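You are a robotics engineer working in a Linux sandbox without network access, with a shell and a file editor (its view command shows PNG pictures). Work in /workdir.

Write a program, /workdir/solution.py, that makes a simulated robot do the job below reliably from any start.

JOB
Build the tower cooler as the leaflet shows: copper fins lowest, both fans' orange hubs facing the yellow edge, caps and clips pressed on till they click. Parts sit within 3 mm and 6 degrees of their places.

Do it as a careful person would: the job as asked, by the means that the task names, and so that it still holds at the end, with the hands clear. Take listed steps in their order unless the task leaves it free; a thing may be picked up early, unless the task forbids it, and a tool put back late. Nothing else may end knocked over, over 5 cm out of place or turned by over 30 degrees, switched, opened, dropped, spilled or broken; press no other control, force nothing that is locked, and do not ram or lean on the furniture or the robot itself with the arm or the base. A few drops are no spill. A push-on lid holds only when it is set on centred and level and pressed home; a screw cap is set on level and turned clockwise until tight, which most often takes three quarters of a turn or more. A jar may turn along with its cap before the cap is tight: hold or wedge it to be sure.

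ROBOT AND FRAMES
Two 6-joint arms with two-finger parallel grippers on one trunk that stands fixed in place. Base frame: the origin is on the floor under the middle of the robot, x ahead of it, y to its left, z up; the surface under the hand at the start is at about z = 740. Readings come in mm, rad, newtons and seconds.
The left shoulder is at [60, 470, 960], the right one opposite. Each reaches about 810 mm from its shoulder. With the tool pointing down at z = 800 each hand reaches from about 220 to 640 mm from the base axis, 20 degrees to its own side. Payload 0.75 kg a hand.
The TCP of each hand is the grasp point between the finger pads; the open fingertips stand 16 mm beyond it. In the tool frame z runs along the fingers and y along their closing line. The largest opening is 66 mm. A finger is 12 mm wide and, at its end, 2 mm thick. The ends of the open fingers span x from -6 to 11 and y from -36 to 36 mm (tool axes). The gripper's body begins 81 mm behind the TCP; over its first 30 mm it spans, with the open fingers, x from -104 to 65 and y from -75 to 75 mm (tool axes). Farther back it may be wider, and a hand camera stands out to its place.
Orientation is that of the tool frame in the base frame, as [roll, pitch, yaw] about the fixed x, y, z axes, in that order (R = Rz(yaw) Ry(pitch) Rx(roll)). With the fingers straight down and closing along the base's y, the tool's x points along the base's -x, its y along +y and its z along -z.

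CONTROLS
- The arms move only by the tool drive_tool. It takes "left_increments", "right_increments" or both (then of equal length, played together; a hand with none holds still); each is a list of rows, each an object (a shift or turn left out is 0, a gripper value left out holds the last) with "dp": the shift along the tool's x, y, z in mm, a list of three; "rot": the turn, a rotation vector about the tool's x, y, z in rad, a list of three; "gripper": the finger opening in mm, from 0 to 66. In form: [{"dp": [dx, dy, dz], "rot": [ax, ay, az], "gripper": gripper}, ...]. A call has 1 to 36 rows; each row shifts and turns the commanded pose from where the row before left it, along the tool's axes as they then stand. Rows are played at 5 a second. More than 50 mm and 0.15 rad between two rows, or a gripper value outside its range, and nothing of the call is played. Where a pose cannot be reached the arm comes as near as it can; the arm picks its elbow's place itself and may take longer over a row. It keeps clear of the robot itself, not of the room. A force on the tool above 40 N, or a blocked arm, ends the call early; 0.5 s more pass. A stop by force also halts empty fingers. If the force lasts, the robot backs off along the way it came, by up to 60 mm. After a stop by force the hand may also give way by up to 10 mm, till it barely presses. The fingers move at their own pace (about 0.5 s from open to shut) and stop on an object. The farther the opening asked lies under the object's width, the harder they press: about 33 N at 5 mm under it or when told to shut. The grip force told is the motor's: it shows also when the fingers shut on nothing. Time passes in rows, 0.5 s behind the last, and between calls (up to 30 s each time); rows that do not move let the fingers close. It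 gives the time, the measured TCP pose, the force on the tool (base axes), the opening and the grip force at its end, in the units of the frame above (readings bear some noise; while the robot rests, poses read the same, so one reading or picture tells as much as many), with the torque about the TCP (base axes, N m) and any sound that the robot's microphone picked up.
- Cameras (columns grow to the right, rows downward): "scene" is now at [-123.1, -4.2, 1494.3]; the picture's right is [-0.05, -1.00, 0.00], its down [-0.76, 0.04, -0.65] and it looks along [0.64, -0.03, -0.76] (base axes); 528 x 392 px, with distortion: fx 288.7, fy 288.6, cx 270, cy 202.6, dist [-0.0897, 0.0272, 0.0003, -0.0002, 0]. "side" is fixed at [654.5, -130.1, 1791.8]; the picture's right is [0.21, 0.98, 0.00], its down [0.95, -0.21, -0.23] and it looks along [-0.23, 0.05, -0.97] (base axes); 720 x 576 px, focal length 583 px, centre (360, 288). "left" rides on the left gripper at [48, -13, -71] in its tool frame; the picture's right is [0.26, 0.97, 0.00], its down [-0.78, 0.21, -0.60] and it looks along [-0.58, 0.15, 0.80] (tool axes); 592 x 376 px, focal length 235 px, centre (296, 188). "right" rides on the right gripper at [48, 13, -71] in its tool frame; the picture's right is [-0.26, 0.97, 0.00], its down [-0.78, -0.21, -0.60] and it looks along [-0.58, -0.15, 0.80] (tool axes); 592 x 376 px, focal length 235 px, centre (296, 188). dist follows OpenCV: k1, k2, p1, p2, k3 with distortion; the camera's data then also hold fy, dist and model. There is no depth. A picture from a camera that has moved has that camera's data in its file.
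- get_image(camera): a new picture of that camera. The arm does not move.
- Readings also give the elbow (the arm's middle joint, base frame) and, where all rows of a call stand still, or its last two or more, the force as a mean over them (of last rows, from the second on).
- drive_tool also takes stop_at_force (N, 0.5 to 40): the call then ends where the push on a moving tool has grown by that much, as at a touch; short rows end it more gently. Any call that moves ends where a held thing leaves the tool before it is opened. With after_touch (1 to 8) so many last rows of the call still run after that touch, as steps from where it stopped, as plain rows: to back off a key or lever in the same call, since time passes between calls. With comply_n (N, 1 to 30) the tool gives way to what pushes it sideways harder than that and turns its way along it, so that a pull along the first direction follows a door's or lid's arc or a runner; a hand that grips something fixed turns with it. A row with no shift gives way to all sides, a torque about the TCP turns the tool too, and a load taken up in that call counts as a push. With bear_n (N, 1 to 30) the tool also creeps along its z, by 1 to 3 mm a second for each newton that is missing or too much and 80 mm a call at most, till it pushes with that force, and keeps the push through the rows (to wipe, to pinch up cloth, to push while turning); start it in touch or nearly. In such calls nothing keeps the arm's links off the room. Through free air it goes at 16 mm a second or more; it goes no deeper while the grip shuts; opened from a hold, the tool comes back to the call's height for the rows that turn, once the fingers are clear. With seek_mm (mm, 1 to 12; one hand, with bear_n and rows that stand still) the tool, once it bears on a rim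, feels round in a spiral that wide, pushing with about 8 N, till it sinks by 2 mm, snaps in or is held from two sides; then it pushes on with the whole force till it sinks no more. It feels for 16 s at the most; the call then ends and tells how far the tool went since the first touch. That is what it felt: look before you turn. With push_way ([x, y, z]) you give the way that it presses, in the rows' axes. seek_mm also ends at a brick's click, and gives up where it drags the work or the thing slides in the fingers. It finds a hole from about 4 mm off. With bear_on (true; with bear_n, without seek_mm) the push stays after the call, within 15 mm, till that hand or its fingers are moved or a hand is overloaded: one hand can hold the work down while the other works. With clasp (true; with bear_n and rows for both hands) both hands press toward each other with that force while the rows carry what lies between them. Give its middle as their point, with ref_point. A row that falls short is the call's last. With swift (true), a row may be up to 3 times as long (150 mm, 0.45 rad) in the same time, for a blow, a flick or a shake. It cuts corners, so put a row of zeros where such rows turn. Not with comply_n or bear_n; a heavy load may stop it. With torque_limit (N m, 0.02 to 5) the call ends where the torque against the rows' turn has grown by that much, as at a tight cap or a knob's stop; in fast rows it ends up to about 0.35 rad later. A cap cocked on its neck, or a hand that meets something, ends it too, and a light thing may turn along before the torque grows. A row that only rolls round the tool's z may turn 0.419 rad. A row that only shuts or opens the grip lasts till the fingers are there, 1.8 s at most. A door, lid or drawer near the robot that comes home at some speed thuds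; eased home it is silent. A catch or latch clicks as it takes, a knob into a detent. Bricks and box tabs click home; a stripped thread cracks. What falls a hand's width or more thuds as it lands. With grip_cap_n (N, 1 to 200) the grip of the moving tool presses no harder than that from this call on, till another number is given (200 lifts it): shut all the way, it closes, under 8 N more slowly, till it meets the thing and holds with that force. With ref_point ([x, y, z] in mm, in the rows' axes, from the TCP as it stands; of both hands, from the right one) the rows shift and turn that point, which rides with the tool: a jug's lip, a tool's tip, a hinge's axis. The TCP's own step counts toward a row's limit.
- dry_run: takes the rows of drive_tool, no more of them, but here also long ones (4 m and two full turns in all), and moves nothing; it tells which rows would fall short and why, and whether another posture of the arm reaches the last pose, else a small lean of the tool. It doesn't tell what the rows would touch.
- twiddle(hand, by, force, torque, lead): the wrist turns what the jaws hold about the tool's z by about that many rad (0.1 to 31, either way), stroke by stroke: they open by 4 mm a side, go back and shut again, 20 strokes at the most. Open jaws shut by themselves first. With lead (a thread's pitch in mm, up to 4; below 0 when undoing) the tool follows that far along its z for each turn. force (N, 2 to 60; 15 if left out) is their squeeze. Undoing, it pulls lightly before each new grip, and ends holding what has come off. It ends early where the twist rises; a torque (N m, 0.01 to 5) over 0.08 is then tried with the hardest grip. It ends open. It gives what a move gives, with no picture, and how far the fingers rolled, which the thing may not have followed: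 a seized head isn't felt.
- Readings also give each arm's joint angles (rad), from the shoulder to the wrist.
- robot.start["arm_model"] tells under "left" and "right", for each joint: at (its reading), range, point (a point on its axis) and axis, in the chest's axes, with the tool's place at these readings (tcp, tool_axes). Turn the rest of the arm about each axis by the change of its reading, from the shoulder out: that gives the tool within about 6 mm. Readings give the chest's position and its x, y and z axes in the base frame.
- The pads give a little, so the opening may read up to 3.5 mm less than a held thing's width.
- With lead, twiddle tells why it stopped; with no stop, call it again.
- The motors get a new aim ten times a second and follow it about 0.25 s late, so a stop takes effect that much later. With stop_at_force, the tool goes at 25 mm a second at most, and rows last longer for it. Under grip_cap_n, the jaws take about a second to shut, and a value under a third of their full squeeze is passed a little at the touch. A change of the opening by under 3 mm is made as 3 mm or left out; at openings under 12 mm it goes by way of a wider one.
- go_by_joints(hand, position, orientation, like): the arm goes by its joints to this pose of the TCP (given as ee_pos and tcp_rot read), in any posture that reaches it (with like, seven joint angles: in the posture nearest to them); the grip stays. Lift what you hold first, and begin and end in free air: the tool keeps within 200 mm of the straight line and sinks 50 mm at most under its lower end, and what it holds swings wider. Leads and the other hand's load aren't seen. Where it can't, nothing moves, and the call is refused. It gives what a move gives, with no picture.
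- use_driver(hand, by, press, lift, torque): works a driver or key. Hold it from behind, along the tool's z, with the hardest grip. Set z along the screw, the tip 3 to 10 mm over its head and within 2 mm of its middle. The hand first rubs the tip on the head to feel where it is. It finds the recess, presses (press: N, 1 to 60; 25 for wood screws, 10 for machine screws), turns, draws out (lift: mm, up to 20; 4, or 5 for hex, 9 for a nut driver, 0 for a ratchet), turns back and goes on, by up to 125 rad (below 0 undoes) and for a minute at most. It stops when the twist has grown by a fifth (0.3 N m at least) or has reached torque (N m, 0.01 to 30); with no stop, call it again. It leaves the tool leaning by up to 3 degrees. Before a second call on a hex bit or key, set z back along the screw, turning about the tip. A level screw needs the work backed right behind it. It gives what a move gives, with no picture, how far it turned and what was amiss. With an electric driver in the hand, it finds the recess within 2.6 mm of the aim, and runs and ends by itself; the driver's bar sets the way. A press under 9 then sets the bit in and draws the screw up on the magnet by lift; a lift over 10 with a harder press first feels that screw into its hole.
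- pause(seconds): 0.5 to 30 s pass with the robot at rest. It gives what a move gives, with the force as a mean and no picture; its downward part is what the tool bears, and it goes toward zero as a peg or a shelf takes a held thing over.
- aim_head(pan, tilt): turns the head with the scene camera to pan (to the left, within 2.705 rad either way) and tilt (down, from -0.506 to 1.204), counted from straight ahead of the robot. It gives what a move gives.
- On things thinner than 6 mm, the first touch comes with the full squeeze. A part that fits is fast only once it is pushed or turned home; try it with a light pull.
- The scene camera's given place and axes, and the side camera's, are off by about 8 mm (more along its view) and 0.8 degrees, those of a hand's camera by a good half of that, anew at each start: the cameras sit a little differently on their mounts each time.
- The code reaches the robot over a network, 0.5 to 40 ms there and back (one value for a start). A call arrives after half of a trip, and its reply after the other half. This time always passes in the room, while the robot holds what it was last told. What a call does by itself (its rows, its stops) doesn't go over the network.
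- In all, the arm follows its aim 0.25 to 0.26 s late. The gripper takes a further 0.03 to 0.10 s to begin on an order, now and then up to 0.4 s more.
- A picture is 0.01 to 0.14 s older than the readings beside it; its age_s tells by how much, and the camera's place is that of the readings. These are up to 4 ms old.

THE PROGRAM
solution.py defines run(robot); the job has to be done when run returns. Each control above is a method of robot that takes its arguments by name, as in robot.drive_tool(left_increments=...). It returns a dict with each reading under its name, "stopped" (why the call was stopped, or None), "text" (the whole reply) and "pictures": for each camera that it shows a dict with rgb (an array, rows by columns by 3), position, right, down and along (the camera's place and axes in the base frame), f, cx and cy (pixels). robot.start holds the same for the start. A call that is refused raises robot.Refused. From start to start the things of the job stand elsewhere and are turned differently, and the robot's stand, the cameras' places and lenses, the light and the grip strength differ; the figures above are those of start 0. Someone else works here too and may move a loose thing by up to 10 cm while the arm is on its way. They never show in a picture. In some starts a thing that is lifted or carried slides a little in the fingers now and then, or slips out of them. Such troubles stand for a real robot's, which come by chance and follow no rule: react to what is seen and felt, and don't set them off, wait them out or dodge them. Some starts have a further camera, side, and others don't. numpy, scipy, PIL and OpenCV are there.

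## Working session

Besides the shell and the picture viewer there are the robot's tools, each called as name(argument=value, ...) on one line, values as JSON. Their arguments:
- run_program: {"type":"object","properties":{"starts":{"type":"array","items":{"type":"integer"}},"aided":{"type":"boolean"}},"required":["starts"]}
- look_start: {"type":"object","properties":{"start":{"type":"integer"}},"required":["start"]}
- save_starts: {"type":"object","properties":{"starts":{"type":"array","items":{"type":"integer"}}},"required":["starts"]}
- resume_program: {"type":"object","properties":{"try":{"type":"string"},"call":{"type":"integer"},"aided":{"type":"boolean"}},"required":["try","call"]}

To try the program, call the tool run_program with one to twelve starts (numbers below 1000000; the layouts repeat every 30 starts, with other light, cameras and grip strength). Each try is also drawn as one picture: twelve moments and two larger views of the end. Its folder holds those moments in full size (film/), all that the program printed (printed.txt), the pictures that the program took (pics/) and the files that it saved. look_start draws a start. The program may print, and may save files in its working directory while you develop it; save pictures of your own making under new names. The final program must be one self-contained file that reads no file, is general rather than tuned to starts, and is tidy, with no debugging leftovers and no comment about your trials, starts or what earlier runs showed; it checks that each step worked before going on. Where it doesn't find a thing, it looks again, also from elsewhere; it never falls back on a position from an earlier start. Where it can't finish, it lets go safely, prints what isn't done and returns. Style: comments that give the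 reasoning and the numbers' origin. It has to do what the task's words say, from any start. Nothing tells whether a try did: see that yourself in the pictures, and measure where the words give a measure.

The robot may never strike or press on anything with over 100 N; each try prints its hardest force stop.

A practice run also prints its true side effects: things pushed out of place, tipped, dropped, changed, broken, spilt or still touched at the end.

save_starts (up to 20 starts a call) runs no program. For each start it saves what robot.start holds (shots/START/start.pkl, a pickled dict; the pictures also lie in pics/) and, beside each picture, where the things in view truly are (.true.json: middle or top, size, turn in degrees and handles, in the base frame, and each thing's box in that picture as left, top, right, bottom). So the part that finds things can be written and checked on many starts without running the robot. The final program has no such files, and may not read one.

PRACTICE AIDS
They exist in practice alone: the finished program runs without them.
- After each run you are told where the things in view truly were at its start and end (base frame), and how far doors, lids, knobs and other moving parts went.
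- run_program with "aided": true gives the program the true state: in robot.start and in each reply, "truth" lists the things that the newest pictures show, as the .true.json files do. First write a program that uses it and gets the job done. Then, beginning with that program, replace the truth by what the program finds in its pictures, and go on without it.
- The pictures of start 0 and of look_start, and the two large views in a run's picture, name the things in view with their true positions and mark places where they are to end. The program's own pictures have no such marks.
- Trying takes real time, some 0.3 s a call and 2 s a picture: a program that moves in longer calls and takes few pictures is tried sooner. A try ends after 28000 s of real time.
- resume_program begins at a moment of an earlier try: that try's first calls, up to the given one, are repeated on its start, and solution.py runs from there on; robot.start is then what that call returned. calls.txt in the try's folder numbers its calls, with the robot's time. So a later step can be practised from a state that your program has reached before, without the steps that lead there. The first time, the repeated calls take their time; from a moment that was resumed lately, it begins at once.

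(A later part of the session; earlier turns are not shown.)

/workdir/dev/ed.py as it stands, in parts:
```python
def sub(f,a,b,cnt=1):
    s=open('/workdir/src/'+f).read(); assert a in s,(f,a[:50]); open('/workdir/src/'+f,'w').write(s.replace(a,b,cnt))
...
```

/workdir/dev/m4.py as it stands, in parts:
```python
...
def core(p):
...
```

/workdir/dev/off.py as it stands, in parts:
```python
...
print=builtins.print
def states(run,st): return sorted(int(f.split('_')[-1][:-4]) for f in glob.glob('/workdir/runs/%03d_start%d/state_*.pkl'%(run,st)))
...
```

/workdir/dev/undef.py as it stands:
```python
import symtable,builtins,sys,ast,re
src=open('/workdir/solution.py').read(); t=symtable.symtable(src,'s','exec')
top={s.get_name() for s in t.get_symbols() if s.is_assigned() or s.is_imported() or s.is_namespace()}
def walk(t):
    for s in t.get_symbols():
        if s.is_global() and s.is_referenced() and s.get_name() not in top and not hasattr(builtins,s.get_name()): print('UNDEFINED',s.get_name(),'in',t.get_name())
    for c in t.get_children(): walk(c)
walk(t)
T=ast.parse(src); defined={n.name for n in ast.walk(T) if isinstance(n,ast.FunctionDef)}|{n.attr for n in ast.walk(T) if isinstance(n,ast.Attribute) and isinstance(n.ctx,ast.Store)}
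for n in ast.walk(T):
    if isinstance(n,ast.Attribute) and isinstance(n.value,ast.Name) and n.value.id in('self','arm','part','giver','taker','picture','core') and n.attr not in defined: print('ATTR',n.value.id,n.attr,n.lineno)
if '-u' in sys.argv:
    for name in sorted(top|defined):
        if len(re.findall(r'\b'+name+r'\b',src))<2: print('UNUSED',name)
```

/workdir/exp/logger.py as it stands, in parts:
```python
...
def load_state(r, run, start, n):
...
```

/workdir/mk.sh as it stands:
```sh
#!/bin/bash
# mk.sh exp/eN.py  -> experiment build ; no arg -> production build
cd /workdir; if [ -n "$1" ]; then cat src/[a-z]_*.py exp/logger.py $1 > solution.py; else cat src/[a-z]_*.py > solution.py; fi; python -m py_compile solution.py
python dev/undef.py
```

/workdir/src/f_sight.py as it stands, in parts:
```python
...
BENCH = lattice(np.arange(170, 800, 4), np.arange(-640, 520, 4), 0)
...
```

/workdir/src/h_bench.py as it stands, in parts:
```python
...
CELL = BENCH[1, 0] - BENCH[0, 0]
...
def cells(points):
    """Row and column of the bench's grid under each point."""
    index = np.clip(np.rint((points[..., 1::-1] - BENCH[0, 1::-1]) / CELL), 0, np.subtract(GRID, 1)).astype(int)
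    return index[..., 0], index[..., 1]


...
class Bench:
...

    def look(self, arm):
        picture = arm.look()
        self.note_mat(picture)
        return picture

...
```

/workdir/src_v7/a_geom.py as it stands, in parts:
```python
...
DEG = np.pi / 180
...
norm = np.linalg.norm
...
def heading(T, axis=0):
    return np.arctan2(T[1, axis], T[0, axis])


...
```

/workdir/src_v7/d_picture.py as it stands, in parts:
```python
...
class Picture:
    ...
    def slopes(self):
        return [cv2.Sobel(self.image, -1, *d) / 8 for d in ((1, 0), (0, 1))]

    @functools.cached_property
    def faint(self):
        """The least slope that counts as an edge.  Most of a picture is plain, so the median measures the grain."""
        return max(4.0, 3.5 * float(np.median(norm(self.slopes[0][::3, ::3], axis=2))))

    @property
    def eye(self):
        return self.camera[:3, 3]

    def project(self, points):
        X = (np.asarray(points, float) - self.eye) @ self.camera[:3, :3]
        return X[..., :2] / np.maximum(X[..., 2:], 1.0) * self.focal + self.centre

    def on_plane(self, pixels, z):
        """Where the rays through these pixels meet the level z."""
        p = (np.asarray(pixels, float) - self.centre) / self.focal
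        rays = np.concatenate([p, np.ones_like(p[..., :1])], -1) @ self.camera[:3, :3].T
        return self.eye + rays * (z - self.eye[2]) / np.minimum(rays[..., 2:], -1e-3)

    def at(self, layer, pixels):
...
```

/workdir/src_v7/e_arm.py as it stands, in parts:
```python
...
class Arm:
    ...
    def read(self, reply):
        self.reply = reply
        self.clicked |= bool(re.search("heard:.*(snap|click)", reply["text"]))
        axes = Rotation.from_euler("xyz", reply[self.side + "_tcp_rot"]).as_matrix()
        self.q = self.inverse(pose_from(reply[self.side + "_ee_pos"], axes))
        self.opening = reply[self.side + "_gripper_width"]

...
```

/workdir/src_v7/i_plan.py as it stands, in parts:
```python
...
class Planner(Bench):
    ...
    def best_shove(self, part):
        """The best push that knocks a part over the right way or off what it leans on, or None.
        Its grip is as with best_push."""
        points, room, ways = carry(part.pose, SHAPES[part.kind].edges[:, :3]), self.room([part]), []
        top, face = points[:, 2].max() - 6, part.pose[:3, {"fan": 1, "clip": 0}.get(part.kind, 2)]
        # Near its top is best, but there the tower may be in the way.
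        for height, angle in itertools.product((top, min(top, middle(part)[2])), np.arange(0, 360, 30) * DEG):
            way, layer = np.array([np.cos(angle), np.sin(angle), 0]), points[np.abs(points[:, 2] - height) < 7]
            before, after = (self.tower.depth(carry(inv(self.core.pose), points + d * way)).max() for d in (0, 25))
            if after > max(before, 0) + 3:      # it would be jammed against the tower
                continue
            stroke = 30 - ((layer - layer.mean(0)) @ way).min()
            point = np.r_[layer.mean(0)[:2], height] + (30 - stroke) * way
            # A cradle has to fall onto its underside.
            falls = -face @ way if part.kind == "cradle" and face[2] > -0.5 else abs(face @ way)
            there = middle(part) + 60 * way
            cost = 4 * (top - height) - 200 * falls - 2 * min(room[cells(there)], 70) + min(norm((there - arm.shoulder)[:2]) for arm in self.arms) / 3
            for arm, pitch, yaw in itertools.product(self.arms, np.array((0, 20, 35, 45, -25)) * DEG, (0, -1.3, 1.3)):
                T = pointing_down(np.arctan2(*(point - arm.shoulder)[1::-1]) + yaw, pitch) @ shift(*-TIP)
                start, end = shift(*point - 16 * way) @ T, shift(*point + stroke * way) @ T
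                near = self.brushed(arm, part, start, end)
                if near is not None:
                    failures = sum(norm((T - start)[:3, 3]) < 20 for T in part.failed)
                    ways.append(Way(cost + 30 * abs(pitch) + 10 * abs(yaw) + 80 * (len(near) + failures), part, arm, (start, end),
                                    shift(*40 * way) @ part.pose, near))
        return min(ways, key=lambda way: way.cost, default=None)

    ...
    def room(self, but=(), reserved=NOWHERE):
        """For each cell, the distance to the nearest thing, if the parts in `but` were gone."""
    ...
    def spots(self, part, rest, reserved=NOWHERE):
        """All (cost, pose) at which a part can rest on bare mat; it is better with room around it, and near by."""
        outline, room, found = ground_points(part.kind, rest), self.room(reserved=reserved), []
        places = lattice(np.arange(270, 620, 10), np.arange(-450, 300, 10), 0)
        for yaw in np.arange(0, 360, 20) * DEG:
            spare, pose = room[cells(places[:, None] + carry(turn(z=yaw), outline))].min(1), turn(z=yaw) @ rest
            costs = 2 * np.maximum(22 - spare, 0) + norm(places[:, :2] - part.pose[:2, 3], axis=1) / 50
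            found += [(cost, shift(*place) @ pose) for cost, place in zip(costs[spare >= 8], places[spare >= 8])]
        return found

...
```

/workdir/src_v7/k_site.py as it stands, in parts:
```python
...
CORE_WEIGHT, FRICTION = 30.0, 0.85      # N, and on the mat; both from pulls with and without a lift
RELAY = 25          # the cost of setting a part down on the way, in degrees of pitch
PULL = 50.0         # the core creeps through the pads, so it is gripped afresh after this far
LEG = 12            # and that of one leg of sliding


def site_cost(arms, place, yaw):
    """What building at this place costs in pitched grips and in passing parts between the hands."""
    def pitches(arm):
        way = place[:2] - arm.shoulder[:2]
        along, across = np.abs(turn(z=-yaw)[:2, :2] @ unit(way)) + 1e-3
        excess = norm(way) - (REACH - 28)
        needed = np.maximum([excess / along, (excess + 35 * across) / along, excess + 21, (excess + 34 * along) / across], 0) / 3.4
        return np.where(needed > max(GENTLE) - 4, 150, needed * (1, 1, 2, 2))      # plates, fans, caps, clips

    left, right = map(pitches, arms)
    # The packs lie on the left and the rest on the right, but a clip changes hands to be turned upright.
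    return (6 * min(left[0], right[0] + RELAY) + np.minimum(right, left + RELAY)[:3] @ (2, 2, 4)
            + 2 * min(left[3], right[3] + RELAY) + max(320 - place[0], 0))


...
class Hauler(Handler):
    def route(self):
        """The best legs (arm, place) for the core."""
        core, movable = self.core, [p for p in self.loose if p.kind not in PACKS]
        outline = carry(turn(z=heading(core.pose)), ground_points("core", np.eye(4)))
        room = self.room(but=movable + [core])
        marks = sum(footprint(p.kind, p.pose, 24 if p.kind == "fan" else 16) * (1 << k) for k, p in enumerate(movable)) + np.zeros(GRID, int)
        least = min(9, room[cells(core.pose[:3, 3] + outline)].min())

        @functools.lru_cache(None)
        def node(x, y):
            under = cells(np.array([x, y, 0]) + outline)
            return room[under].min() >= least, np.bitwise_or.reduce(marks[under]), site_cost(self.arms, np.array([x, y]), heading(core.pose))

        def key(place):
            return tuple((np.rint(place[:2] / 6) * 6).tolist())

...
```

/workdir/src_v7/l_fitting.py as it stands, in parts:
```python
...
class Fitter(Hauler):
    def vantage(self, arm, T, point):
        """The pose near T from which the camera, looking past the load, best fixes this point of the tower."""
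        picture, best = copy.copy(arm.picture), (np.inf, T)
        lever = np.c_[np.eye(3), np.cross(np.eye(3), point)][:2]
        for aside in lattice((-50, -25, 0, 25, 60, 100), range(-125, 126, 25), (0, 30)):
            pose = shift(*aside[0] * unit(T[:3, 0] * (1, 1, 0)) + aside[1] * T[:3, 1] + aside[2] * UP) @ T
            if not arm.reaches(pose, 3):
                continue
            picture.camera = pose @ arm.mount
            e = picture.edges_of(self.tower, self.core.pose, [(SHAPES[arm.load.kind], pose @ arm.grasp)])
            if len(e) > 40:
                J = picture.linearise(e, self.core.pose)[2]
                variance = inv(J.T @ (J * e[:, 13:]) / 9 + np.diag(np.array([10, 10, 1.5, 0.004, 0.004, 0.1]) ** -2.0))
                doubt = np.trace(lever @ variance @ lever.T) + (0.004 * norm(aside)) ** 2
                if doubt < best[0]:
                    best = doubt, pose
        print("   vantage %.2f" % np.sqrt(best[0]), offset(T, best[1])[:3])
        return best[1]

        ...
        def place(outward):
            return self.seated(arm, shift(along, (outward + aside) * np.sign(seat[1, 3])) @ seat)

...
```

```bash
cd /workdir; cat > /tmp/e.py <<'E'
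exec(open('/workdir/dev/ed.py').read())
sub('h_bench.py','''    def look(self, arm):
        picture = arm.look()''','''    @property
    def brink(self):
        """The x beyond which nothing bounces off the bench if it is dropped: 130 mm behind the mat's front edge."""
        return BENCH[0, 0] + CELL * np.argmax(self.mat.mean(0) > 0.3) + 130

    def look(self, arm):
        picture = arm.look()''')
sub('i_plan.py','''            cost = 4 * (top - height) - 200 * falls - 2 * min(room[cells(there)], 70) + min(norm((there - arm.shoulder)[:2]) for arm in self.arms) / 3
''','''            cost = (4 * (top - height) - 200 * falls - 2 * min(room[cells(there)], 70) + 4 * max(self.brink - there[0], 0)
                    + min(norm((there - arm.shoulder)[:2]) for arm in self.arms) / 3)
''')
sub('i_plan.py','''        """All (cost, pose) at which a part can rest on bare mat; it is better with room around it, and near by."""''',
'''        """All (cost, pose) at which a part can rest on bare mat; it is better with room around it, near by, and off the brink."""''')
sub('i_plan.py','''        for yaw in np.arange(0, 360, 20) * DEG:
            spare, pose = room''','''        drawbacks = norm(places[:, :2] - part.pose[:2, 3], axis=1) / 50 + np.maximum(self.brink - places[:, 0], 0) / 5
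        for yaw in np.arange(0, 360, 20) * DEG:
            spare, pose = room''')
sub('i_plan.py','''            costs = 2 * np.maximum(22 - spare, 0) + norm(places[:, :2] - part.pose[:2, 3], axis=1) / 50
''','''            costs = 2 * np.maximum(22 - spare, 0) + drawbacks
''')
sub('k_site.py','''            + 2 * min(left[3], right[3] + RELAY) + max(320 - place[0], 0))''','''            + 2 * min(left[3], right[3] + RELAY))''')
sub('k_site.py','''            return room[under].min() >= least, np.bitwise_or.reduce(marks[under]), site_cost(self.arms, np.array([x, y]), heading(core.pose))
''','''            cost = site_cost(self.arms, np.array([x, y]), heading(core.pose)) + max(brink - x, 0)
            return room[under].min() >= least, np.bitwise_or.reduce(marks[under]), cost
''')
sub('k_site.py','''        least = min(9, room[cells(core.pose[:3, 3] + outline)].min())
''','''        least, brink = min(9, room[cells(core.pose[:3, 3] + outline)].min()), self.brink
''')
sub('k_site.py','''RELAY = 25          # the cost of setting a part down on the way, in degrees of pitch
PULL = 50.0         # the core creeps through the pads, so it is gripped afresh after this far
LEG = 12            # and that of one leg of sliding
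''','''RELAY = 25          # the cost of setting a part down on the way, in degrees of pitch
LEG = 12            # and that of one leg of sliding
PULL = 50.0         # the core creeps through the pads, so it is gripped afresh after this far
''')
sub('l_fitting.py','''        """The pose near T from which the camera, looking past the load, best fixes this point of the tower."""''',
'''        """The pose near T from which the camera, looking past the load, best fixes this point of the tower.
        The load should not be held out toward the bench's edge for that."""''')
sub('l_fitting.py','''        lever = np.c_[np.eye(3), np.cross(np.eye(3), point)][:2]
''','''        lever, safe = np.c_[np.eye(3), np.cross(np.eye(3), point)][:2], max((T @ arm.grasp)[0, 3] - self.brink, 0)
''')
sub('l_fitting.py','''+ (0.004 * norm(aside)) ** 2
''','''+ (0.004 * norm(aside)) ** 2 + 0.04 * max((T - pose)[0, 3] - safe, 0)
''')
E
python3 /tmp/e.py; grep -h vantage runs/051_start*/debug.txt | awk '{print $3}' | sort -n | awk '{a[NR]=$1} END{print a[int(NR/10)],a[int(NR/2)],a[int(NR*0.9)],a[NR]}'
cat > dev/sites.py <<'E'
import sys; sys.path.insert(0,'/workdir/dev')
from off import *
for run,sts in ((51,range(10)),(48,[17]+list(range(20,30)))):
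  for st in sts:
    b=load_state(None,run,st,states(run,st)[0]); e=load_state(None,run,st,states(run,st)[-1]); print(st,'brink',b.brink,b.core.pose[:2,3].round(),'was',e.core.pose[:2,3].round(),end=' '); b.route()
E
timeout 550 python3 dev/sites.py | cut -c1-220
```

```text
0.69 0.83 0.95 1.25
0 brink 388.0 [409. -75.] was [336. -35.] route 200 -> 129 [('l', array([382., -33.]))]
1 brink 380.0 [597. -40.] was [ 487. -136.] route 2400 -> 294 [('r', array([ 480., -134.]))]
2 brink 380.0 [501.  61.] was [349.  -7.] route 752 -> 187 [('r', array([392., -70.])), ('l', array([361., -19.]))]
3 brink 380.0 [586.  40.] was [515.  94.] route 2400 -> 1000 [('l', array([525.,  90.]))]
4 brink 328.0 [495.  15.] was [341.  11.] route 2400 -> 140 [('r', array([395., -97.])), ('l', array([334.,   6.]))]
5 brink 332.0 [383.  84.] was [332.  11.] route 200 -> 56 [('l', array([376.,  92.])), ('r', array([327.,   5.]))]
6 brink 380.0 [438.  16.] was [339.  12.] route 642 -> 143 [('r', array([425.,   0.])), ('l', array([376.,  63.])), ('r', array([341.,   3.]))]
7 brink 380.0 [ 493. -109.] was [329.  -6.] route 277 -> 171 [('l', array([451., -53.])), ('r', array([ 403., -104.])), ('l', array([336.,   8.]))]
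8 brink 340.0 [506. -95.] was [318. -42.] route 568 -> 130 [('l', array([475., -56.])), ('r', array([440., -91.])), ('l', array([401., -33.])), ('r', array([ 345., -104.])), ('l', array([310., -32.]))]
9 brink 376.0 [497. -89.] was [327.  -5.] route 391 -> 112 [('r', array([ 422., -155.])), ('l', array([332.,   1.]))]
17 brink 384.0 [504.  64.] was [340.   8.] route 976 -> 142 [('r', array([382., -82.])), ('l', array([332.,   4.]))]
20 brink 380.0 [516. -18.] was [350.   0.] route 2400 -> 124 [('l', array([482.,  18.])), ('r', array([443., -27.])), ('l', array([388.,  44.])), ('r', array([356.,  -6.]))]
21 brink 380.0 [514.  19.] was [343. -10.] route 2400 -> 155 [('l', array([471.,  61.])), ('r', array([435.,  14.])), ('l', array([378.,  83.])), ('r', array([338.,  14.]))]
22 brink 388.0 [542.  31.] was [335.  14.] route 2400 -> 181 [('l', array([498.,  72.])), ('r', array([466.,  33.])), ('l', array([419.,  84.])), ('r', array([353., -17.])), ('l', array([338.,   9.]))]
23 brink 336.0 [564. -29.] was [337.  -9.] route 2400 -> 116 [('l', array([514.,  20.])), ('r', array([467., -31.])), ('l', array([410.,  39.])), ('r', array([387.,   6.])), ('l', array([364.,  39.])), ('r', array([338.,
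24 brink 336.0 [454.   5.] was [346.   6.] route 977 -> 111 [('l', array([415.,  51.])), ('r', array([387.,   9.])), ('l', array([358.,  50.])), ('r', array([333.,   7.]))]
25 brink 384.0 [574. 132.] was [484. 154.] route 1139 -> 697 [('l', array([558., 143.]))]
26 brink 336.0 [465. -38.] was [316.  -2.] route 649 -> 91 [('r', array([451., -53.])), ('l', array([415.,  -5.])), ('r', array([372., -60.])), ('l', array([337.,   0.]))]
27 brink 384.0 [547.  20.] was [346.  -5.] route 2400 -> 162 [('r', array([ 413., -115.])), ('l', array([346.,  -4.]))]
28 brink 328.0 [501.  57.] was [334.   2.] route 1777 -> 74 [('r', array([494.,  50.])), ('l', array([415., 126.])), ('r', array([338.,  -3.]))]
29 brink 328.0 [413. -25.] was [334.  -4.] route 461 -> 56 [('r', array([376., -72.])), ('l', array([336.,  -3.]))]
```

```bash
cd /workdir; ./mk.sh exp/full.py; cat exp/full.py
df -h /workdir | tail -1
```

```text
def run(robot):
    r = Logged(robot); job(r, Builder(r))
/dev/vda        252G   12G   70G  15% /
```

run_program(starts=[40,41,42,43,44,45,46,47,48,49,32,30], aided=true)

```text
start 40: the program ran to its end; ended at 1026 s after 685 calls; force stops 0; side effects: none; picture: runs/052_start40/film.png
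truly, at the start (base frame, mm): cooler core middle [519.0, -58.0, 796.0], turned -88.0 degrees; fan cradle middle [353.0, -227.0, 751.0], turned 174.0 degrees; copper fin pack middle [487.0, 116.0, 759.0], turned -80.0 degrees; copper fin pack middle [542.0, 236.0, 759.0], turned -80.0 degrees; aluminium fin pack middle [394.0, 209.0, 759.0], turned -80.0 degrees; aluminium fin pack middle [561.0, 130.0, 759.0], turned -80.0 degrees; aluminium fin pack middle [413.0, 103.0, 759.0], turned -80.0 degrees; aluminium fin pack middle [468.0, 222.0, 759.0], turned -80.0 degrees; top cover middle [395.0, -105.0, 744.0], turned 91.0 degrees; cooler fan middle [435.0, -242.0, 780.0], turned -96.0 degrees; cooler fan middle [631.0, -291.0, 780.0], turned -156.0 degrees; pipe cap middle [616.0, -184.0, 746.0], turned 84.0 degrees; pipe cap middle [320.0, -467.0, 746.0], turned -133.0 degrees; pipe cap middle [667.0, -451.0, 746.0], turned -18.0 degrees; pipe cap middle [659.0, -204.0, 746.0], turned 167.0 degrees; fan clip middle [314.0, -104.0, 746.0], turned 29.0 degrees
truly, at the end (base frame, mm): cooler core middle [324.0, -20.0, 796.0], turned -96.0 degrees; fan cradle middle [324.0, -20.0, 779.0], turned -96.0 degrees; copper fin pack middle [324.0, -20.0, 788.0], turned -96.0 degrees; copper fin pack middle [324.0, -20.0, 797.0], turned -96.0 degrees; aluminium fin pack middle [324.0, -20.0, 814.0], turned -97.0 degrees; aluminium fin pack middle [324.0, -20.0, 830.0], turned -96.0 degrees; aluminium fin pack middle [324.0, -20.0, 805.0], turned -96.0 degrees; aluminium fin pack middle [324.0, -20.0, 822.0], turned -96.0 degrees; top cover middle [324.0, -19.0, 839.0], turned 84.0 degrees; cooler fan middle [289.0, -17.0, 817.0], turned -96.0 degrees; cooler fan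 middle [359.0, -24.0, 817.0], turned -97.0 degrees; pipe cap middle [338.0, -4.0, 850.0], turned 101.0 degrees; pipe cap middle [314.0, -2.0, 850.0], turned -67.0 degrees; pipe cap middle [310.0, -35.0, 850.0], turned 33.0 degrees; pipe cap middle [334.0, -38.0, 850.0], turned -157.0 degrees; fan clip middle [328.0, 14.0, 856.0], turned -96.0 degrees
543 Once more, as the right arm stopped in row 6 (right hand): the held thing left the tool.
685 built 16 cpu 90

start 41: the program ran to its end; ended at 1201 s after 839 calls; force stops 0; side effects: none; picture: runs/052_start41/film.png
truly, at the start (base frame, mm): cooler core middle [449.0, 31.0, 796.0], turned -95.0 degrees; fan cradle middle [457.0, -115.0, 751.0], turned -111.0 degrees; copper fin pack middle [421.0, 203.0, 759.0], turned -109.0 degrees; copper fin pack middle [527.0, 280.0, 759.0], turned -109.0 degrees; aluminium fin pack middle [385.0, 329.0, 759.0], turned -109.0 degrees; aluminium fin pack middle [492.0, 178.0, 759.0], turned -109.0 degrees; aluminium fin pack middle [350.0, 227.0, 759.0], turned -109.0 degrees; aluminium fin pack middle [456.0, 305.0, 759.0], turned -109.0 degrees; top cover middle [597.0, -113.0, 744.0], turned -105.0 degrees; cooler fan middle [687.0, -329.0, 780.0], turned -150.0 degrees; cooler fan middle [629.0, 36.0, 780.0], turned -68.0 degrees; pipe cap middle [578.0, -5.0, 746.0], turned -7.0 degrees; pipe cap middle [601.0, -109.0, 754.0], turned -85.0 degrees; pipe cap middle [374.0, -227.0, 746.0], turned 174.0 degrees; pipe cap middle [296.0, -101.0, 746.0], turned -150.0 degrees; fan clip middle [382.0, -374.0, 746.0], turned 88.0 degrees
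truly, at the end (base frame, mm): cooler core middle [331.0, 8.0, 796.0], turned -94.0 degrees; fan cradle middle [331.0, 7.0, 779.0], turned -94.0 degrees; copper fin pack middle [331.0, 7.0, 788.0], turned -94.0 degrees; copper fin pack middle [331.0, 7.0, 797.0], turned -94.0 degrees; aluminium fin pack middle [331.0, 8.0, 822.0], turned -95.0 degrees; aluminium fin pack middle [331.0, 8.0, 814.0], turned -95.0 degrees; aluminium fin pack middle [331.0, 8.0, 805.0], turned -94.0 degrees; aluminium fin pack middle [331.0, 8.0, 830.0], turned -95.0 degrees; top cover middle [331.0, 8.0, 839.0], turned -94.0 degrees; cooler fan middle [295.0, 10.0, 817.0], turned -94.0 degrees; cooler fan middle [366.0, 4.0, 817.0], turned -95.0 degrees; pipe cap middle [342.0, -10.0, 850.0], turned -80.0 degrees; pipe cap middle [320.0, 26.0, 850.0], turned -53.0 degrees; pipe cap middle [318.0, -8.0, 850.0], turned -159.0 degrees; pipe cap middle [344.0, 24.0, 850.0], turned 161.0 degrees; fan clip middle [329.0, -26.0, 856.0], turned 86.0 degrees
120 Once more, as the core is not where it was.
480 Once more, as the cover does not go onto the rods.
839 built 16 cpu 120

start 42: the program ran to its end; ended at 1019 s after 700 calls; force stops 0; side effects: none; picture: runs/052_start42/film.png
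truly, at the start (base frame, mm): cooler core middle [512.0, 31.0, 796.0], turned -87.0 degrees; fan cradle middle [435.0, -129.0, 751.0], turned -152.0 degrees; copper fin pack middle [430.0, 188.0, 759.0], turned -102.0 degrees; copper fin pack middle [525.0, 279.0, 759.0], turned -102.0 degrees; aluminium fin pack middle [378.0, 309.0, 759.0], turned -102.0 degrees; aluminium fin pack middle [503.0, 173.0, 759.0], turned -102.0 degrees; aluminium fin pack middle [356.0, 203.0, 759.0], turned -102.0 degrees; aluminium fin pack middle [452.0, 294.0, 759.0], turned -102.0 degrees; top cover middle [593.0, -112.0, 744.0], turned 144.0 degrees; cooler fan middle [671.0, -270.0, 780.0], turned -99.0 degrees; cooler fan middle [612.0, -255.0, 780.0], turned -109.0 degrees; pipe cap middle [345.0, -85.0, 746.0], turned -128.0 degrees; pipe cap middle [310.0, -164.0, 746.0], turned 82.0 degrees; pipe cap middle [719.0, -320.0, 746.0], turned 22.0 degrees; pipe cap middle [338.0, -214.0, 746.0], turned 100.0 degrees; fan clip middle [628.0, -166.0, 746.0], turned 109.0 degrees
truly, at the end (base frame, mm): cooler core middle [352.0, 11.0, 796.0], turned -90.0 degrees; fan cradle middle [352.0, 12.0, 779.0], turned -90.0 degrees; copper fin pack middle [352.0, 11.0, 788.0], turned -90.0 degrees; copper fin pack middle [352.0, 11.0, 797.0], turned -90.0 degrees; aluminium fin pack middle [352.0, 11.0, 822.0], turned -90.0 degrees; aluminium fin pack middle [352.0, 11.0, 814.0], turned -90.0 degrees; aluminium fin pack middle [352.0, 12.0, 805.0], turned -90.0 degrees; aluminium fin pack middle [352.0, 11.0, 830.0], turned -90.0 degrees; top cover middle [352.0, 12.0, 839.0], turned -90.0 degrees; cooler fan middle [387.0, 12.0, 817.0], turned -90.0 degrees; cooler fan middle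 [316.0, 12.0, 817.0], turned -90.0 degrees; pipe cap middle [364.0, 28.0, 850.0], turned -131.0 degrees; pipe cap middle [340.0, -6.0, 850.0], turned 100.0 degrees; pipe cap middle [364.0, -6.0, 850.0], turned -51.0 degrees; pipe cap middle [340.0, 28.0, 850.0], turned 116.0 degrees; fan clip middle [351.0, -23.0, 856.0], turned 90.0 degrees
496 Once more, as the cap is not where it was.
700 built 16 cpu 103

start 43: the program ran to its end; ended at 1070 s after 716 calls; force stops 0; side effects: none; picture: runs/052_start43/film.png
truly, at the start (base frame, mm): cooler core middle [434.0, 51.0, 796.0], turned -81.0 degrees; fan cradle middle [575.0, 3.0, 751.0], turned 1.0 degrees; copper fin pack middle [382.0, 219.0, 759.0], turned -91.0 degrees; copper fin pack middle [458.0, 326.0, 759.0], turned -91.0 degrees; aluminium fin pack middle [308.0, 328.0, 759.0], turned -91.0 degrees; aluminium fin pack middle [457.0, 218.0, 759.0], turned -91.0 degrees; aluminium fin pack middle [307.0, 220.0, 759.0], turned -91.0 degrees; aluminium fin pack middle [383.0, 327.0, 759.0], turned -91.0 degrees; top cover middle [278.0, 108.0, 744.0], turned -169.0 degrees; cooler fan middle [461.0, -95.0, 780.0], turned 57.0 degrees; cooler fan middle [584.0, -324.0, 780.0], turned 76.0 degrees; pipe cap middle [254.0, -264.0, 746.0], turned -22.0 degrees; pipe cap middle [286.0, -262.0, 746.0], turned -131.0 degrees; pipe cap middle [326.0, 51.0, 746.0], turned -102.0 degrees; pipe cap middle [353.0, -294.0, 754.0], turned -93.0 degrees; fan clip middle [335.0, -103.0, 746.0], turned 154.0 degrees
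truly, at the end (base frame, mm): cooler core middle [338.0, 14.0, 796.0], turned -82.0 degrees; fan cradle middle [338.0, 14.0, 779.0], turned -82.0 degrees; copper fin pack middle [338.0, 14.0, 788.0], turned -82.0 degrees; copper fin pack middle [338.0, 14.0, 797.0], turned -82.0 degrees; aluminium fin pack middle [338.0, 14.0, 822.0], turned -82.0 degrees; aluminium fin pack middle [338.0, 14.0, 814.0], turned -82.0 degrees; aluminium fin pack middle [338.0, 14.0, 805.0], turned -82.0 degrees; aluminium fin pack middle [338.0, 14.0, 830.0], turned -82.0 degrees; top cover middle [338.0, 14.0, 839.0], turned 98.0 degrees; cooler fan middle [372.0, 19.0, 817.0], turned -82.0 degrees; cooler fan middle [303.0, 9.0, 817.0], turned -82.0 degrees; pipe cap middle [328.0, -5.0, 850.0], turned -14.0 degrees; pipe cap middle [347.0, 32.0, 850.0], turned -120.0 degrees; pipe cap middle [352.0, -2.0, 850.0], turned -169.0 degrees; pipe cap middle [323.0, 29.0, 850.0], turned -55.0 degrees; fan clip middle [333.0, 47.0, 856.0], turned -82.0 degrees
59 Once more, as the right arm cannot reach a pose.
103 Once more, as the fingers met something beside the cap.
125 Once more, as the core is not where it was.
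716 built 16 cpu 110

start 44: the program ran to its end; ended at 1203 s after 781 calls; force stops 0; side effects: none; picture: runs/052_start44/film.png
truly, at the start (base frame, mm): cooler core middle [479.0, -60.0, 796.0], turned -89.0 degrees; fan cradle middle [370.0, -245.0, 751.0], turned 29.0 degrees; copper fin pack middle [402.0, 97.0, 759.0], turned -101.0 degrees; copper fin pack middle [497.0, 188.0, 759.0], turned -101.0 degrees; aluminium fin pack middle [350.0, 218.0, 759.0], turned -101.0 degrees; aluminium fin pack middle [476.0, 82.0, 759.0], turned -101.0 degrees; aluminium fin pack middle [328.0, 112.0, 759.0], turned -101.0 degrees; aluminium fin pack middle [423.0, 203.0, 759.0], turned -101.0 degrees; top cover middle [313.0, -35.0, 744.0], turned 124.0 degrees; cooler fan middle [587.0, -104.0, 780.0], turned -104.0 degrees; cooler fan middle [522.0, -263.0, 780.0], turned -16.0 degrees; pipe cap middle [672.0, -419.0, 746.0], turned 54.0 degrees; pipe cap middle [545.0, -213.0, 746.0], turned -113.0 degrees; pipe cap middle [651.0, -472.0, 746.0], turned -84.0 degrees; pipe cap middle [587.0, -366.0, 746.0], turned 35.0 degrees; fan clip middle [365.0, -394.0, 752.0], turned 169.0 degrees
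truly, at the end (base frame, mm): cooler core middle [368.0, -37.0, 796.0], turned -85.0 degrees; fan cradle middle [368.0, -37.0, 779.0], turned 95.0 degrees; copper fin pack middle [368.0, -37.0, 788.0], turned -85.0 degrees; copper fin pack middle [367.0, -37.0, 797.0], turned -86.0 degrees; aluminium fin pack middle [367.0, -37.0, 830.0], turned -86.0 degrees; aluminium fin pack middle [367.0, -37.0, 814.0], turned -86.0 degrees; aluminium fin pack middle [368.0, -37.0, 805.0], turned -86.0 degrees; aluminium fin pack middle [367.0, -37.0, 822.0], turned -86.0 degrees; top cover middle [367.0, -37.0, 839.0], turned 95.0 degrees; cooler fan middle [403.0, -34.0, 817.0], turned -86.0 degrees; cooler fan middle [333.0, -39.0, 817.0], turned -86.0 degrees; pipe cap middle [381.0, -53.0, 850.0], turned 107.0 degrees; pipe cap middle [357.0, -55.0, 850.0], turned -119.0 degrees; pipe cap middle [378.0, -19.0, 850.0], turned -31.0 degrees; pipe cap middle [354.0, -21.0, 850.0], turned 69.0 degrees; fan clip middle [365.0, -3.0, 856.0], turned 94.0 degrees
110 Once more, as the core is not where it was.
781 built 16 cpu 123

start 45: the program ran to its end; ended at 1108 s after 736 calls; force stops 0; side effects: none; picture: runs/052_start45/film.png
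truly, at the start (base frame, mm): cooler core middle [422.0, 77.0, 796.0], turned 71.0 degrees; fan cradle middle [308.0, -63.0, 751.0], turned -89.0 degrees; copper fin pack middle [482.0, 262.0, 759.0], turned -73.0 degrees; copper fin pack middle [522.0, 387.0, 759.0], turned -73.0 degrees; aluminium fin pack middle [379.0, 342.0, 759.0], turned -73.0 degrees; aluminium fin pack middle [554.0, 284.0, 759.0], turned -73.0 degrees; aluminium fin pack middle [411.0, 239.0, 759.0], turned -73.0 degrees; aluminium fin pack middle [450.0, 365.0, 759.0], turned -73.0 degrees; top cover middle [508.0, -119.0, 744.0], turned -117.0 degrees; cooler fan middle [558.0, 34.0, 780.0], turned 64.0 degrees; cooler fan middle [517.0, -265.0, 780.0], turned -150.0 degrees; pipe cap middle [323.0, -134.0, 746.0], turned 82.0 degrees; pipe cap middle [385.0, -342.0, 746.0], turned 142.0 degrees; pipe cap middle [258.0, -168.0, 746.0], turned -22.0 degrees; pipe cap middle [398.0, -88.0, 746.0], turned 91.0 degrees; fan clip middle [676.0, -191.0, 746.0], turned -157.0 degrees
truly, at the end (base frame, mm): cooler core middle [338.0, 8.0, 796.0], turned 69.0 degrees; fan cradle middle [338.0, 9.0, 779.0], turned -111.0 degrees; copper fin pack middle [338.0, 9.0, 788.0], turned -111.0 degrees; copper fin pack middle [338.0, 9.0, 797.0], turned -111.0 degrees; aluminium fin pack middle [337.0, 9.0, 814.0], turned -111.0 degrees; aluminium fin pack middle [338.0, 9.0, 822.0], turned -111.0 degrees; aluminium fin pack middle [337.0, 8.0, 805.0], turned -111.0 degrees; aluminium fin pack middle [337.0, 8.0, 830.0], turned -111.0 degrees; top cover middle [338.0, 9.0, 839.0], turned -111.0 degrees; cooler fan middle [371.0, -4.0, 817.0], turned 69.0 degrees; cooler fan middle [305.0,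 21.0, 817.0], turned 69.0 degrees; pipe cap middle [320.0, -3.0, 850.0], turned 105.0 degrees; pipe cap middle [355.0, 20.0, 850.0], turned 178.0 degrees; pipe cap middle [343.0, -12.0, 850.0], turned -26.0 degrees; pipe cap middle [332.0, 29.0, 850.0], turned 83.0 degrees; fan clip middle [350.0, 40.0, 856.0], turned 70.0 degrees
736 built 16 cpu 111

start 46: the program ran to its end; ended at 900 s after 623 calls; force stops 0; side effects: none; picture: runs/052_start46/film.png
truly, at the start (base frame, mm): cooler core middle [365.0, -26.0, 796.0], turned 139.0 degrees; fan cradle middle [328.0, -188.0, 751.0], turned 11.0 degrees; copper fin pack middle [464.0, 168.0, 759.0], turned -81.0 degrees; copper fin pack middle [520.0, 287.0, 759.0], turned -81.0 degrees; aluminium fin pack middle [372.0, 263.0, 759.0], turned -81.0 degrees; aluminium fin pack middle [538.0, 180.0, 759.0], turned -81.0 degrees; aluminium fin pack middle [390.0, 156.0, 759.0], turned -81.0 degrees; aluminium fin pack middle [446.0, 275.0, 759.0], turned -81.0 degrees; top cover middle [454.0, -160.0, 744.0], turned -178.0 degrees; cooler fan middle [552.0, -277.0, 780.0], turned -43.0 degrees; cooler fan middle [537.0, 56.0, 780.0], turned -23.0 degrees; pipe cap middle [608.0, -162.0, 746.0], turned -162.0 degrees; pipe cap middle [535.0, -387.0, 746.0], turned 173.0 degrees; pipe cap middle [559.0, -192.0, 746.0], turned -54.0 degrees; pipe cap middle [319.0, -342.0, 754.0], turned 65.0 degrees; fan clip middle [395.0, -340.0, 754.0], turned -79.0 degrees
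truly, at the end (base frame, mm): cooler core middle [316.0, -3.0, 796.0], turned 136.0 degrees; fan cradle middle [316.0, -3.0, 779.0], turned 136.0 degrees; copper fin pack middle [316.0, -3.0, 788.0], turned -44.0 degrees; copper fin pack middle [316.0, -3.0, 797.0], turned -44.0 degrees; aluminium fin pack middle [316.0, -3.0, 814.0], turned -44.0 degrees; aluminium fin pack middle [316.0, -3.0, 822.0], turned -44.0 degrees; aluminium fin pack middle [316.0, -3.0, 805.0], turned -44.0 degrees; aluminium fin pack middle [316.0, -3.0, 830.0], turned -44.0 degrees; top cover middle [316.0, -3.0, 839.0], turned -44.0 degrees; cooler fan middle [340.0, 22.0, 817.0], turned 136.0 degrees; cooler fan middle [292.0, -28.0, 817.0], turned 136.0 degrees; pipe cap middle [295.0, 0.0, 850.0], turned -131.0 degrees; pipe cap middle [312.0, 17.0, 850.0], turned -139.0 degrees; pipe cap middle [320.0, -24.0, 850.0], turned -19.0 degrees; pipe cap middle [337.0, -6.0, 850.0], turned 97.0 degrees; fan clip middle [340.0, -27.0, 856.0], turned 136.0 degrees
623 built 16 cpu 82

start 47: the program ran to its end; ended at 1125 s after 766 calls; force stops 0; side effects: none; picture: runs/052_start47/film.png
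truly, at the start (base frame, mm): cooler core middle [500.0, 65.0, 796.0], turned -90.0 degrees; fan cradle middle [448.0, -84.0, 751.0], turned -92.0 degrees; copper fin pack middle [543.0, 245.0, 759.0], turned -97.0 degrees; copper fin pack middle [630.0, 343.0, 759.0], turned -97.0 degrees; aluminium fin pack middle [481.0, 361.0, 759.0], turned -97.0 degrees; aluminium fin pack middle [617.0, 236.0, 759.0], turned -97.0 degrees; aluminium fin pack middle [468.0, 254.0, 759.0], turned -97.0 degrees; aluminium fin pack middle [556.0, 352.0, 759.0], turned -97.0 degrees; top cover middle [614.0, 71.0, 744.0], turned 171.0 degrees; cooler fan middle [447.0, -345.0, 780.0], turned -31.0 degrees; cooler fan middle [370.0, 30.0, 780.0], turned -103.0 degrees; pipe cap middle [555.0, -298.0, 746.0], turned 167.0 degrees; pipe cap middle [599.0, -116.0, 746.0], turned -50.0 degrees; pipe cap middle [399.0, 127.0, 746.0], turned 179.0 degrees; pipe cap middle [617.0, -295.0, 746.0], turned -27.0 degrees; fan clip middle [338.0, -283.0, 749.0], turned 153.0 degrees
truly, at the end (base frame, mm): cooler core middle [331.0, 5.0, 796.0], turned -80.0 degrees; fan cradle middle [331.0, 5.0, 779.0], turned -80.0 degrees; copper fin pack middle [331.0, 5.0, 788.0], turned -80.0 degrees; copper fin pack middle [331.0, 5.0, 797.0], turned -80.0 degrees; aluminium fin pack middle [331.0, 5.0, 814.0], turned -80.0 degrees; aluminium fin pack middle [331.0, 5.0, 830.0], turned -81.0 degrees; aluminium fin pack middle [332.0, 5.0, 805.0], turned -81.0 degrees; aluminium fin pack middle [331.0, 5.0, 822.0], turned -81.0 degrees; top cover middle [331.0, 5.0, 839.0], turned 100.0 degrees; cooler fan middle [366.0, 11.0, 817.0], turned -81.0 degrees; cooler fan middle [297.0, -1.0,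 817.0], turned -80.0 degrees; pipe cap middle [322.0, -14.0, 850.0], turned -148.0 degrees; pipe cap middle [346.0, -10.0, 850.0], turned -20.0 degrees; pipe cap middle [316.0, 19.0, 850.0], turned 164.0 degrees; pipe cap middle [340.0, 23.0, 850.0], turned 18.0 degrees; fan clip middle [326.0, 38.0, 856.0], turned 100.0 degrees
111 Once more, as the core is not where it was.
766 built 16 cpu 110

start 48: the program ran to its end; ended at 966 s after 646 calls; force stops 0; side effects: none; picture: runs/052_start48/film.png
truly, at the start (base frame, mm): cooler core middle [380.0, 10.0, 796.0], turned 2.0 degrees; fan cradle middle [357.0, -134.0, 751.0], turned 97.0 degrees; copper fin pack middle [502.0, 204.0, 759.0], turned -104.0 degrees; copper fin pack middle [601.0, 291.0, 759.0], turned -104.0 degrees; aluminium fin pack middle [455.0, 327.0, 759.0], turned -104.0 degrees; aluminium fin pack middle [575.0, 186.0, 759.0], turned -104.0 degrees; aluminium fin pack middle [429.0, 222.0, 759.0], turned -104.0 degrees; aluminium fin pack middle [528.0, 309.0, 759.0], turned -104.0 degrees; top cover middle [678.0, -308.0, 744.0], turned 131.0 degrees; cooler fan middle [642.0, -133.0, 780.0], turned -156.0 degrees; cooler fan middle [568.0, -10.0, 780.0], turned -160.0 degrees; pipe cap middle [667.0, -275.0, 754.0], turned 30.0 degrees; pipe cap middle [576.0, -134.0, 746.0], turned -103.0 degrees; pipe cap middle [482.0, -120.0, 746.0], turned -153.0 degrees; pipe cap middle [618.0, 38.0, 746.0], turned -175.0 degrees; fan clip middle [464.0, -379.0, 750.0], turned -59.0 degrees
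truly, at the end (base frame, mm): cooler core middle [342.0, -4.0, 796.0], turned 3.0 degrees; fan cradle middle [342.0, -3.0, 779.0], turned 3.0 degrees; copper fin pack middle [342.0, -3.0, 788.0], turned 3.0 degrees; copper fin pack middle [342.0, -3.0, 797.0], turned 3.0 degrees; aluminium fin pack middle [342.0, -3.0, 814.0], turned 3.0 degrees; aluminium fin pack middle [342.0, -3.0, 830.0], turned 3.0 degrees; aluminium fin pack middle [342.0, -3.0, 805.0], turned 3.0 degrees; aluminium fin pack middle [342.0, -3.0, 822.0], turned 3.0 degrees; top cover middle [342.0, -3.0, 839.0], turned -177.0 degrees; cooler fan middle [340.0, 32.0, 817.0], turned 3.0 degrees; cooler fan middle [345.0, -38.0, 817.0], turned 3.0 degrees; pipe cap middle [326.0, -17.0, 850.0], turned 72.0 degrees; pipe cap middle [324.0, 7.0, 850.0], turned -65.0 degrees; pipe cap middle [360.0, -15.0, 850.0], turned -145.0 degrees; pipe cap middle [358.0, 9.0, 850.0], turned -109.0 degrees; fan clip middle [308.0, -5.0, 856.0], turned 3.0 degrees
646 built 16 cpu 89

start 49: the program ran to its end; ended at 875 s after 604 calls; force stops 0; side effects: none; picture: runs/052_start49/film.png
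truly, at the start (base frame, mm): cooler core middle [355.0, -71.0, 796.0], turned 32.0 degrees; fan cradle middle [325.0, -247.0, 751.0], turned -89.0 degrees; copper fin pack middle [464.0, 109.0, 759.0], turned -76.0 degrees; copper fin pack middle [510.0, 232.0, 759.0], turned -76.0 degrees; aluminium fin pack middle [365.0, 195.0, 759.0], turned -76.0 degrees; aluminium fin pack middle [537.0, 127.0, 759.0], turned -76.0 degrees; aluminium fin pack middle [392.0, 90.0, 759.0], turned -76.0 degrees; aluminium fin pack middle [438.0, 214.0, 759.0], turned -76.0 degrees; top cover middle [640.0, -406.0, 744.0], turned 21.0 degrees; cooler fan middle [499.0, -229.0, 780.0], turned -130.0 degrees; cooler fan middle [503.0, -107.0, 780.0], turned -153.0 degrees; pipe cap middle [422.0, -444.0, 754.0], turned 42.0 degrees; pipe cap middle [405.0, -209.0, 746.0], turned -111.0 degrees; pipe cap middle [491.0, -433.0, 746.0], turned -60.0 degrees; pipe cap middle [572.0, -66.0, 746.0], turned 26.0 degrees; fan clip middle [488.0, -509.0, 746.0], turned -81.0 degrees
truly, at the end (base frame, mm): cooler core middle [327.0, -28.0, 796.0], turned 45.0 degrees; fan cradle middle [327.0, -28.0, 779.0], turned -136.0 degrees; copper fin pack middle [327.0, -28.0, 788.0], turned -136.0 degrees; copper fin pack middle [327.0, -28.0, 797.0], turned -136.0 degrees; aluminium fin pack middle [327.0, -28.0, 814.0], turned -136.0 degrees; aluminium fin pack middle [327.0, -28.0, 830.0], turned -136.0 degrees; aluminium fin pack middle [327.0, -28.0, 805.0], turned -136.0 degrees; aluminium fin pack middle [327.0, -28.0, 822.0], turned -136.0 degrees; top cover middle [327.0, -28.0, 839.0], turned 44.0 degrees; cooler fan middle [352.0, -54.0, 817.0], turned 45.0 degrees; cooler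 fan middle [302.0, -3.0, 817.0], turned 45.0 degrees; pipe cap middle [323.0, -49.0, 850.0], turned 83.0 degrees; pipe cap middle [306.0, -32.0, 850.0], turned -81.0 degrees; pipe cap middle [347.0, -25.0, 850.0], turned 0.0 degrees; pipe cap middle [331.0, -8.0, 850.0], turned 42.0 degrees; fan clip middle [303.0, -52.0, 856.0], turned -135.0 degrees
604 built 16 cpu 75

start 32: the program ran to its end; ended at 1131 s after 771 calls; force stops 0; side effects: none; picture: runs/052_start32/film.png
truly, at the start (base frame, mm): cooler core middle [501.0, 58.0, 796.0], turned 112.0 degrees; fan cradle middle [476.0, -90.0, 751.0], turned -92.0 degrees; copper fin pack middle [491.0, 247.0, 759.0], turned -83.0 degrees; copper fin pack middle [552.0, 363.0, 759.0], turned -83.0 degrees; aluminium fin pack middle [403.0, 345.0, 759.0], turned -83.0 degrees; aluminium fin pack middle [565.0, 256.0, 759.0], turned -83.0 degrees; aluminium fin pack middle [416.0, 238.0, 759.0], turned -83.0 degrees; aluminium fin pack middle [478.0, 354.0, 759.0], turned -83.0 degrees; top cover middle [671.0, -101.0, 744.0], turned 107.0 degrees; cooler fan middle [551.0, -282.0, 780.0], turned 92.0 degrees; cooler fan middle [327.0, -76.0, 780.0], turned 156.0 degrees; pipe cap middle [279.0, 77.0, 746.0], turned -111.0 degrees; pipe cap middle [335.0, -256.0, 746.0], turned 106.0 degrees; pipe cap middle [345.0, -206.0, 746.0], turned 73.0 degrees; pipe cap middle [614.0, -88.0, 746.0], turned 170.0 degrees; fan clip middle [681.0, -242.0, 746.0], turned -162.0 degrees
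truly, at the end (base frame, mm): cooler core middle [370.0, -20.0, 796.0], turned 109.0 degrees; fan cradle middle [370.0, -19.0, 779.0], turned 109.0 degrees; copper fin pack middle [370.0, -20.0, 788.0], turned -71.0 degrees; copper fin pack middle [370.0, -20.0, 797.0], turned -71.0 degrees; aluminium fin pack middle [370.0, -20.0, 830.0], turned -71.0 degrees; aluminium fin pack middle [370.0, -20.0, 814.0], turned -71.0 degrees; aluminium fin pack middle [370.0, -20.0, 805.0], turned -71.0 degrees; aluminium fin pack middle [370.0, -20.0, 822.0], turned -71.0 degrees; top cover middle [370.0, -19.0, 839.0], turned 109.0 degrees; cooler fan middle [337.0, -31.0, 817.0], turned 109.0 degrees; cooler fan middle [404.0, -8.0, 817.0], turned 109.0 degrees; pipe cap middle [376.0, 0.0, 850.0], turned -109.0 degrees; pipe cap middle [364.0, -40.0, 850.0], turned 77.0 degrees; pipe cap middle [387.0, -32.0, 850.0], turned 74.0 degrees; pipe cap middle [353.0, -8.0, 850.0], turned 179.0 degrees; fan clip middle [359.0, 12.0, 856.0], turned 109.0 degrees
109 Once more, as the core is not where it was.
273 Once more, as the left arm stopped in row 6 (left hand): the held thing left the tool.
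771 built 16 cpu 107

start 30: the program ran to its end; ended at 1068 s after 724 calls; force stops 0; side effects: none; picture: runs/052_start30/film.png
truly, at the start (base frame, mm): cooler core middle [403.0, -77.0, 796.0], turned -84.0 degrees; fan cradle middle [518.0, -254.0, 751.0], turned -66.0 degrees; copper fin pack middle [432.0, 110.0, 759.0], turned -79.0 degrees; copper fin pack middle [485.0, 231.0, 759.0], turned -79.0 degrees; aluminium fin pack middle [338.0, 202.0, 759.0], turned -79.0 degrees; aluminium fin pack middle [506.0, 125.0, 759.0], turned -79.0 degrees; aluminium fin pack middle [359.0, 96.0, 759.0], turned -79.0 degrees; aluminium fin pack middle [411.0, 216.0, 759.0], turned -79.0 degrees; top cover middle [566.0, -87.0, 744.0], turned 158.0 degrees; cooler fan middle [311.0, -354.0, 780.0], turned -81.0 degrees; cooler fan middle [697.0, -383.0, 780.0], turned -149.0 degrees; pipe cap middle [460.0, -477.0, 754.0], turned -30.0 degrees; pipe cap middle [699.0, -233.0, 746.0], turned 47.0 degrees; pipe cap middle [387.0, -494.0, 746.0], turned -125.0 degrees; pipe cap middle [360.0, -434.0, 746.0], turned -169.0 degrees; fan clip middle [461.0, -392.0, 754.0], turned 172.0 degrees
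truly, at the end (base frame, mm): cooler core middle [386.0, -50.0, 796.0], turned -82.0 degrees; fan cradle middle [386.0, -50.0, 779.0], turned -82.0 degrees; copper fin pack middle [386.0, -50.0, 788.0], turned -82.0 degrees; copper fin pack middle [386.0, -50.0, 797.0], turned -82.0 degrees; aluminium fin pack middle [386.0, -50.0, 822.0], turned -82.0 degrees; aluminium fin pack middle [386.0, -50.0, 814.0], turned -82.0 degrees; aluminium fin pack middle [386.0, -50.0, 805.0], turned -82.0 degrees; aluminium fin pack middle [386.0, -50.0, 830.0], turned -82.0 degrees; top cover middle [386.0, -50.0, 839.0], turned -82.0 degrees; cooler fan middle [351.0, -55.0, 817.0], turned -82.0 degrees; cooler fan middle [420.0, -45.0, 817.0], turned -82.0 degrees; pipe cap middle [372.0, -35.0, 850.0], turned 31.0 degrees; pipe cap middle [401.0, -65.0, 850.0], turned 88.0 degrees; pipe cap middle [377.0, -68.0, 850.0], turned -71.0 degrees; pipe cap middle [396.0, -31.0, 850.0], turned -136.0 degrees; fan clip middle [381.0, -16.0, 856.0], turned -82.0 degrees
135 Once more, as the left arm stopped in row 7 (left hand): the held thing left the tool.
458 Once more, as the cap does not go onto its rod.
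677 Once more, as the left arm fell short.
724 built 16 cpu 107
```

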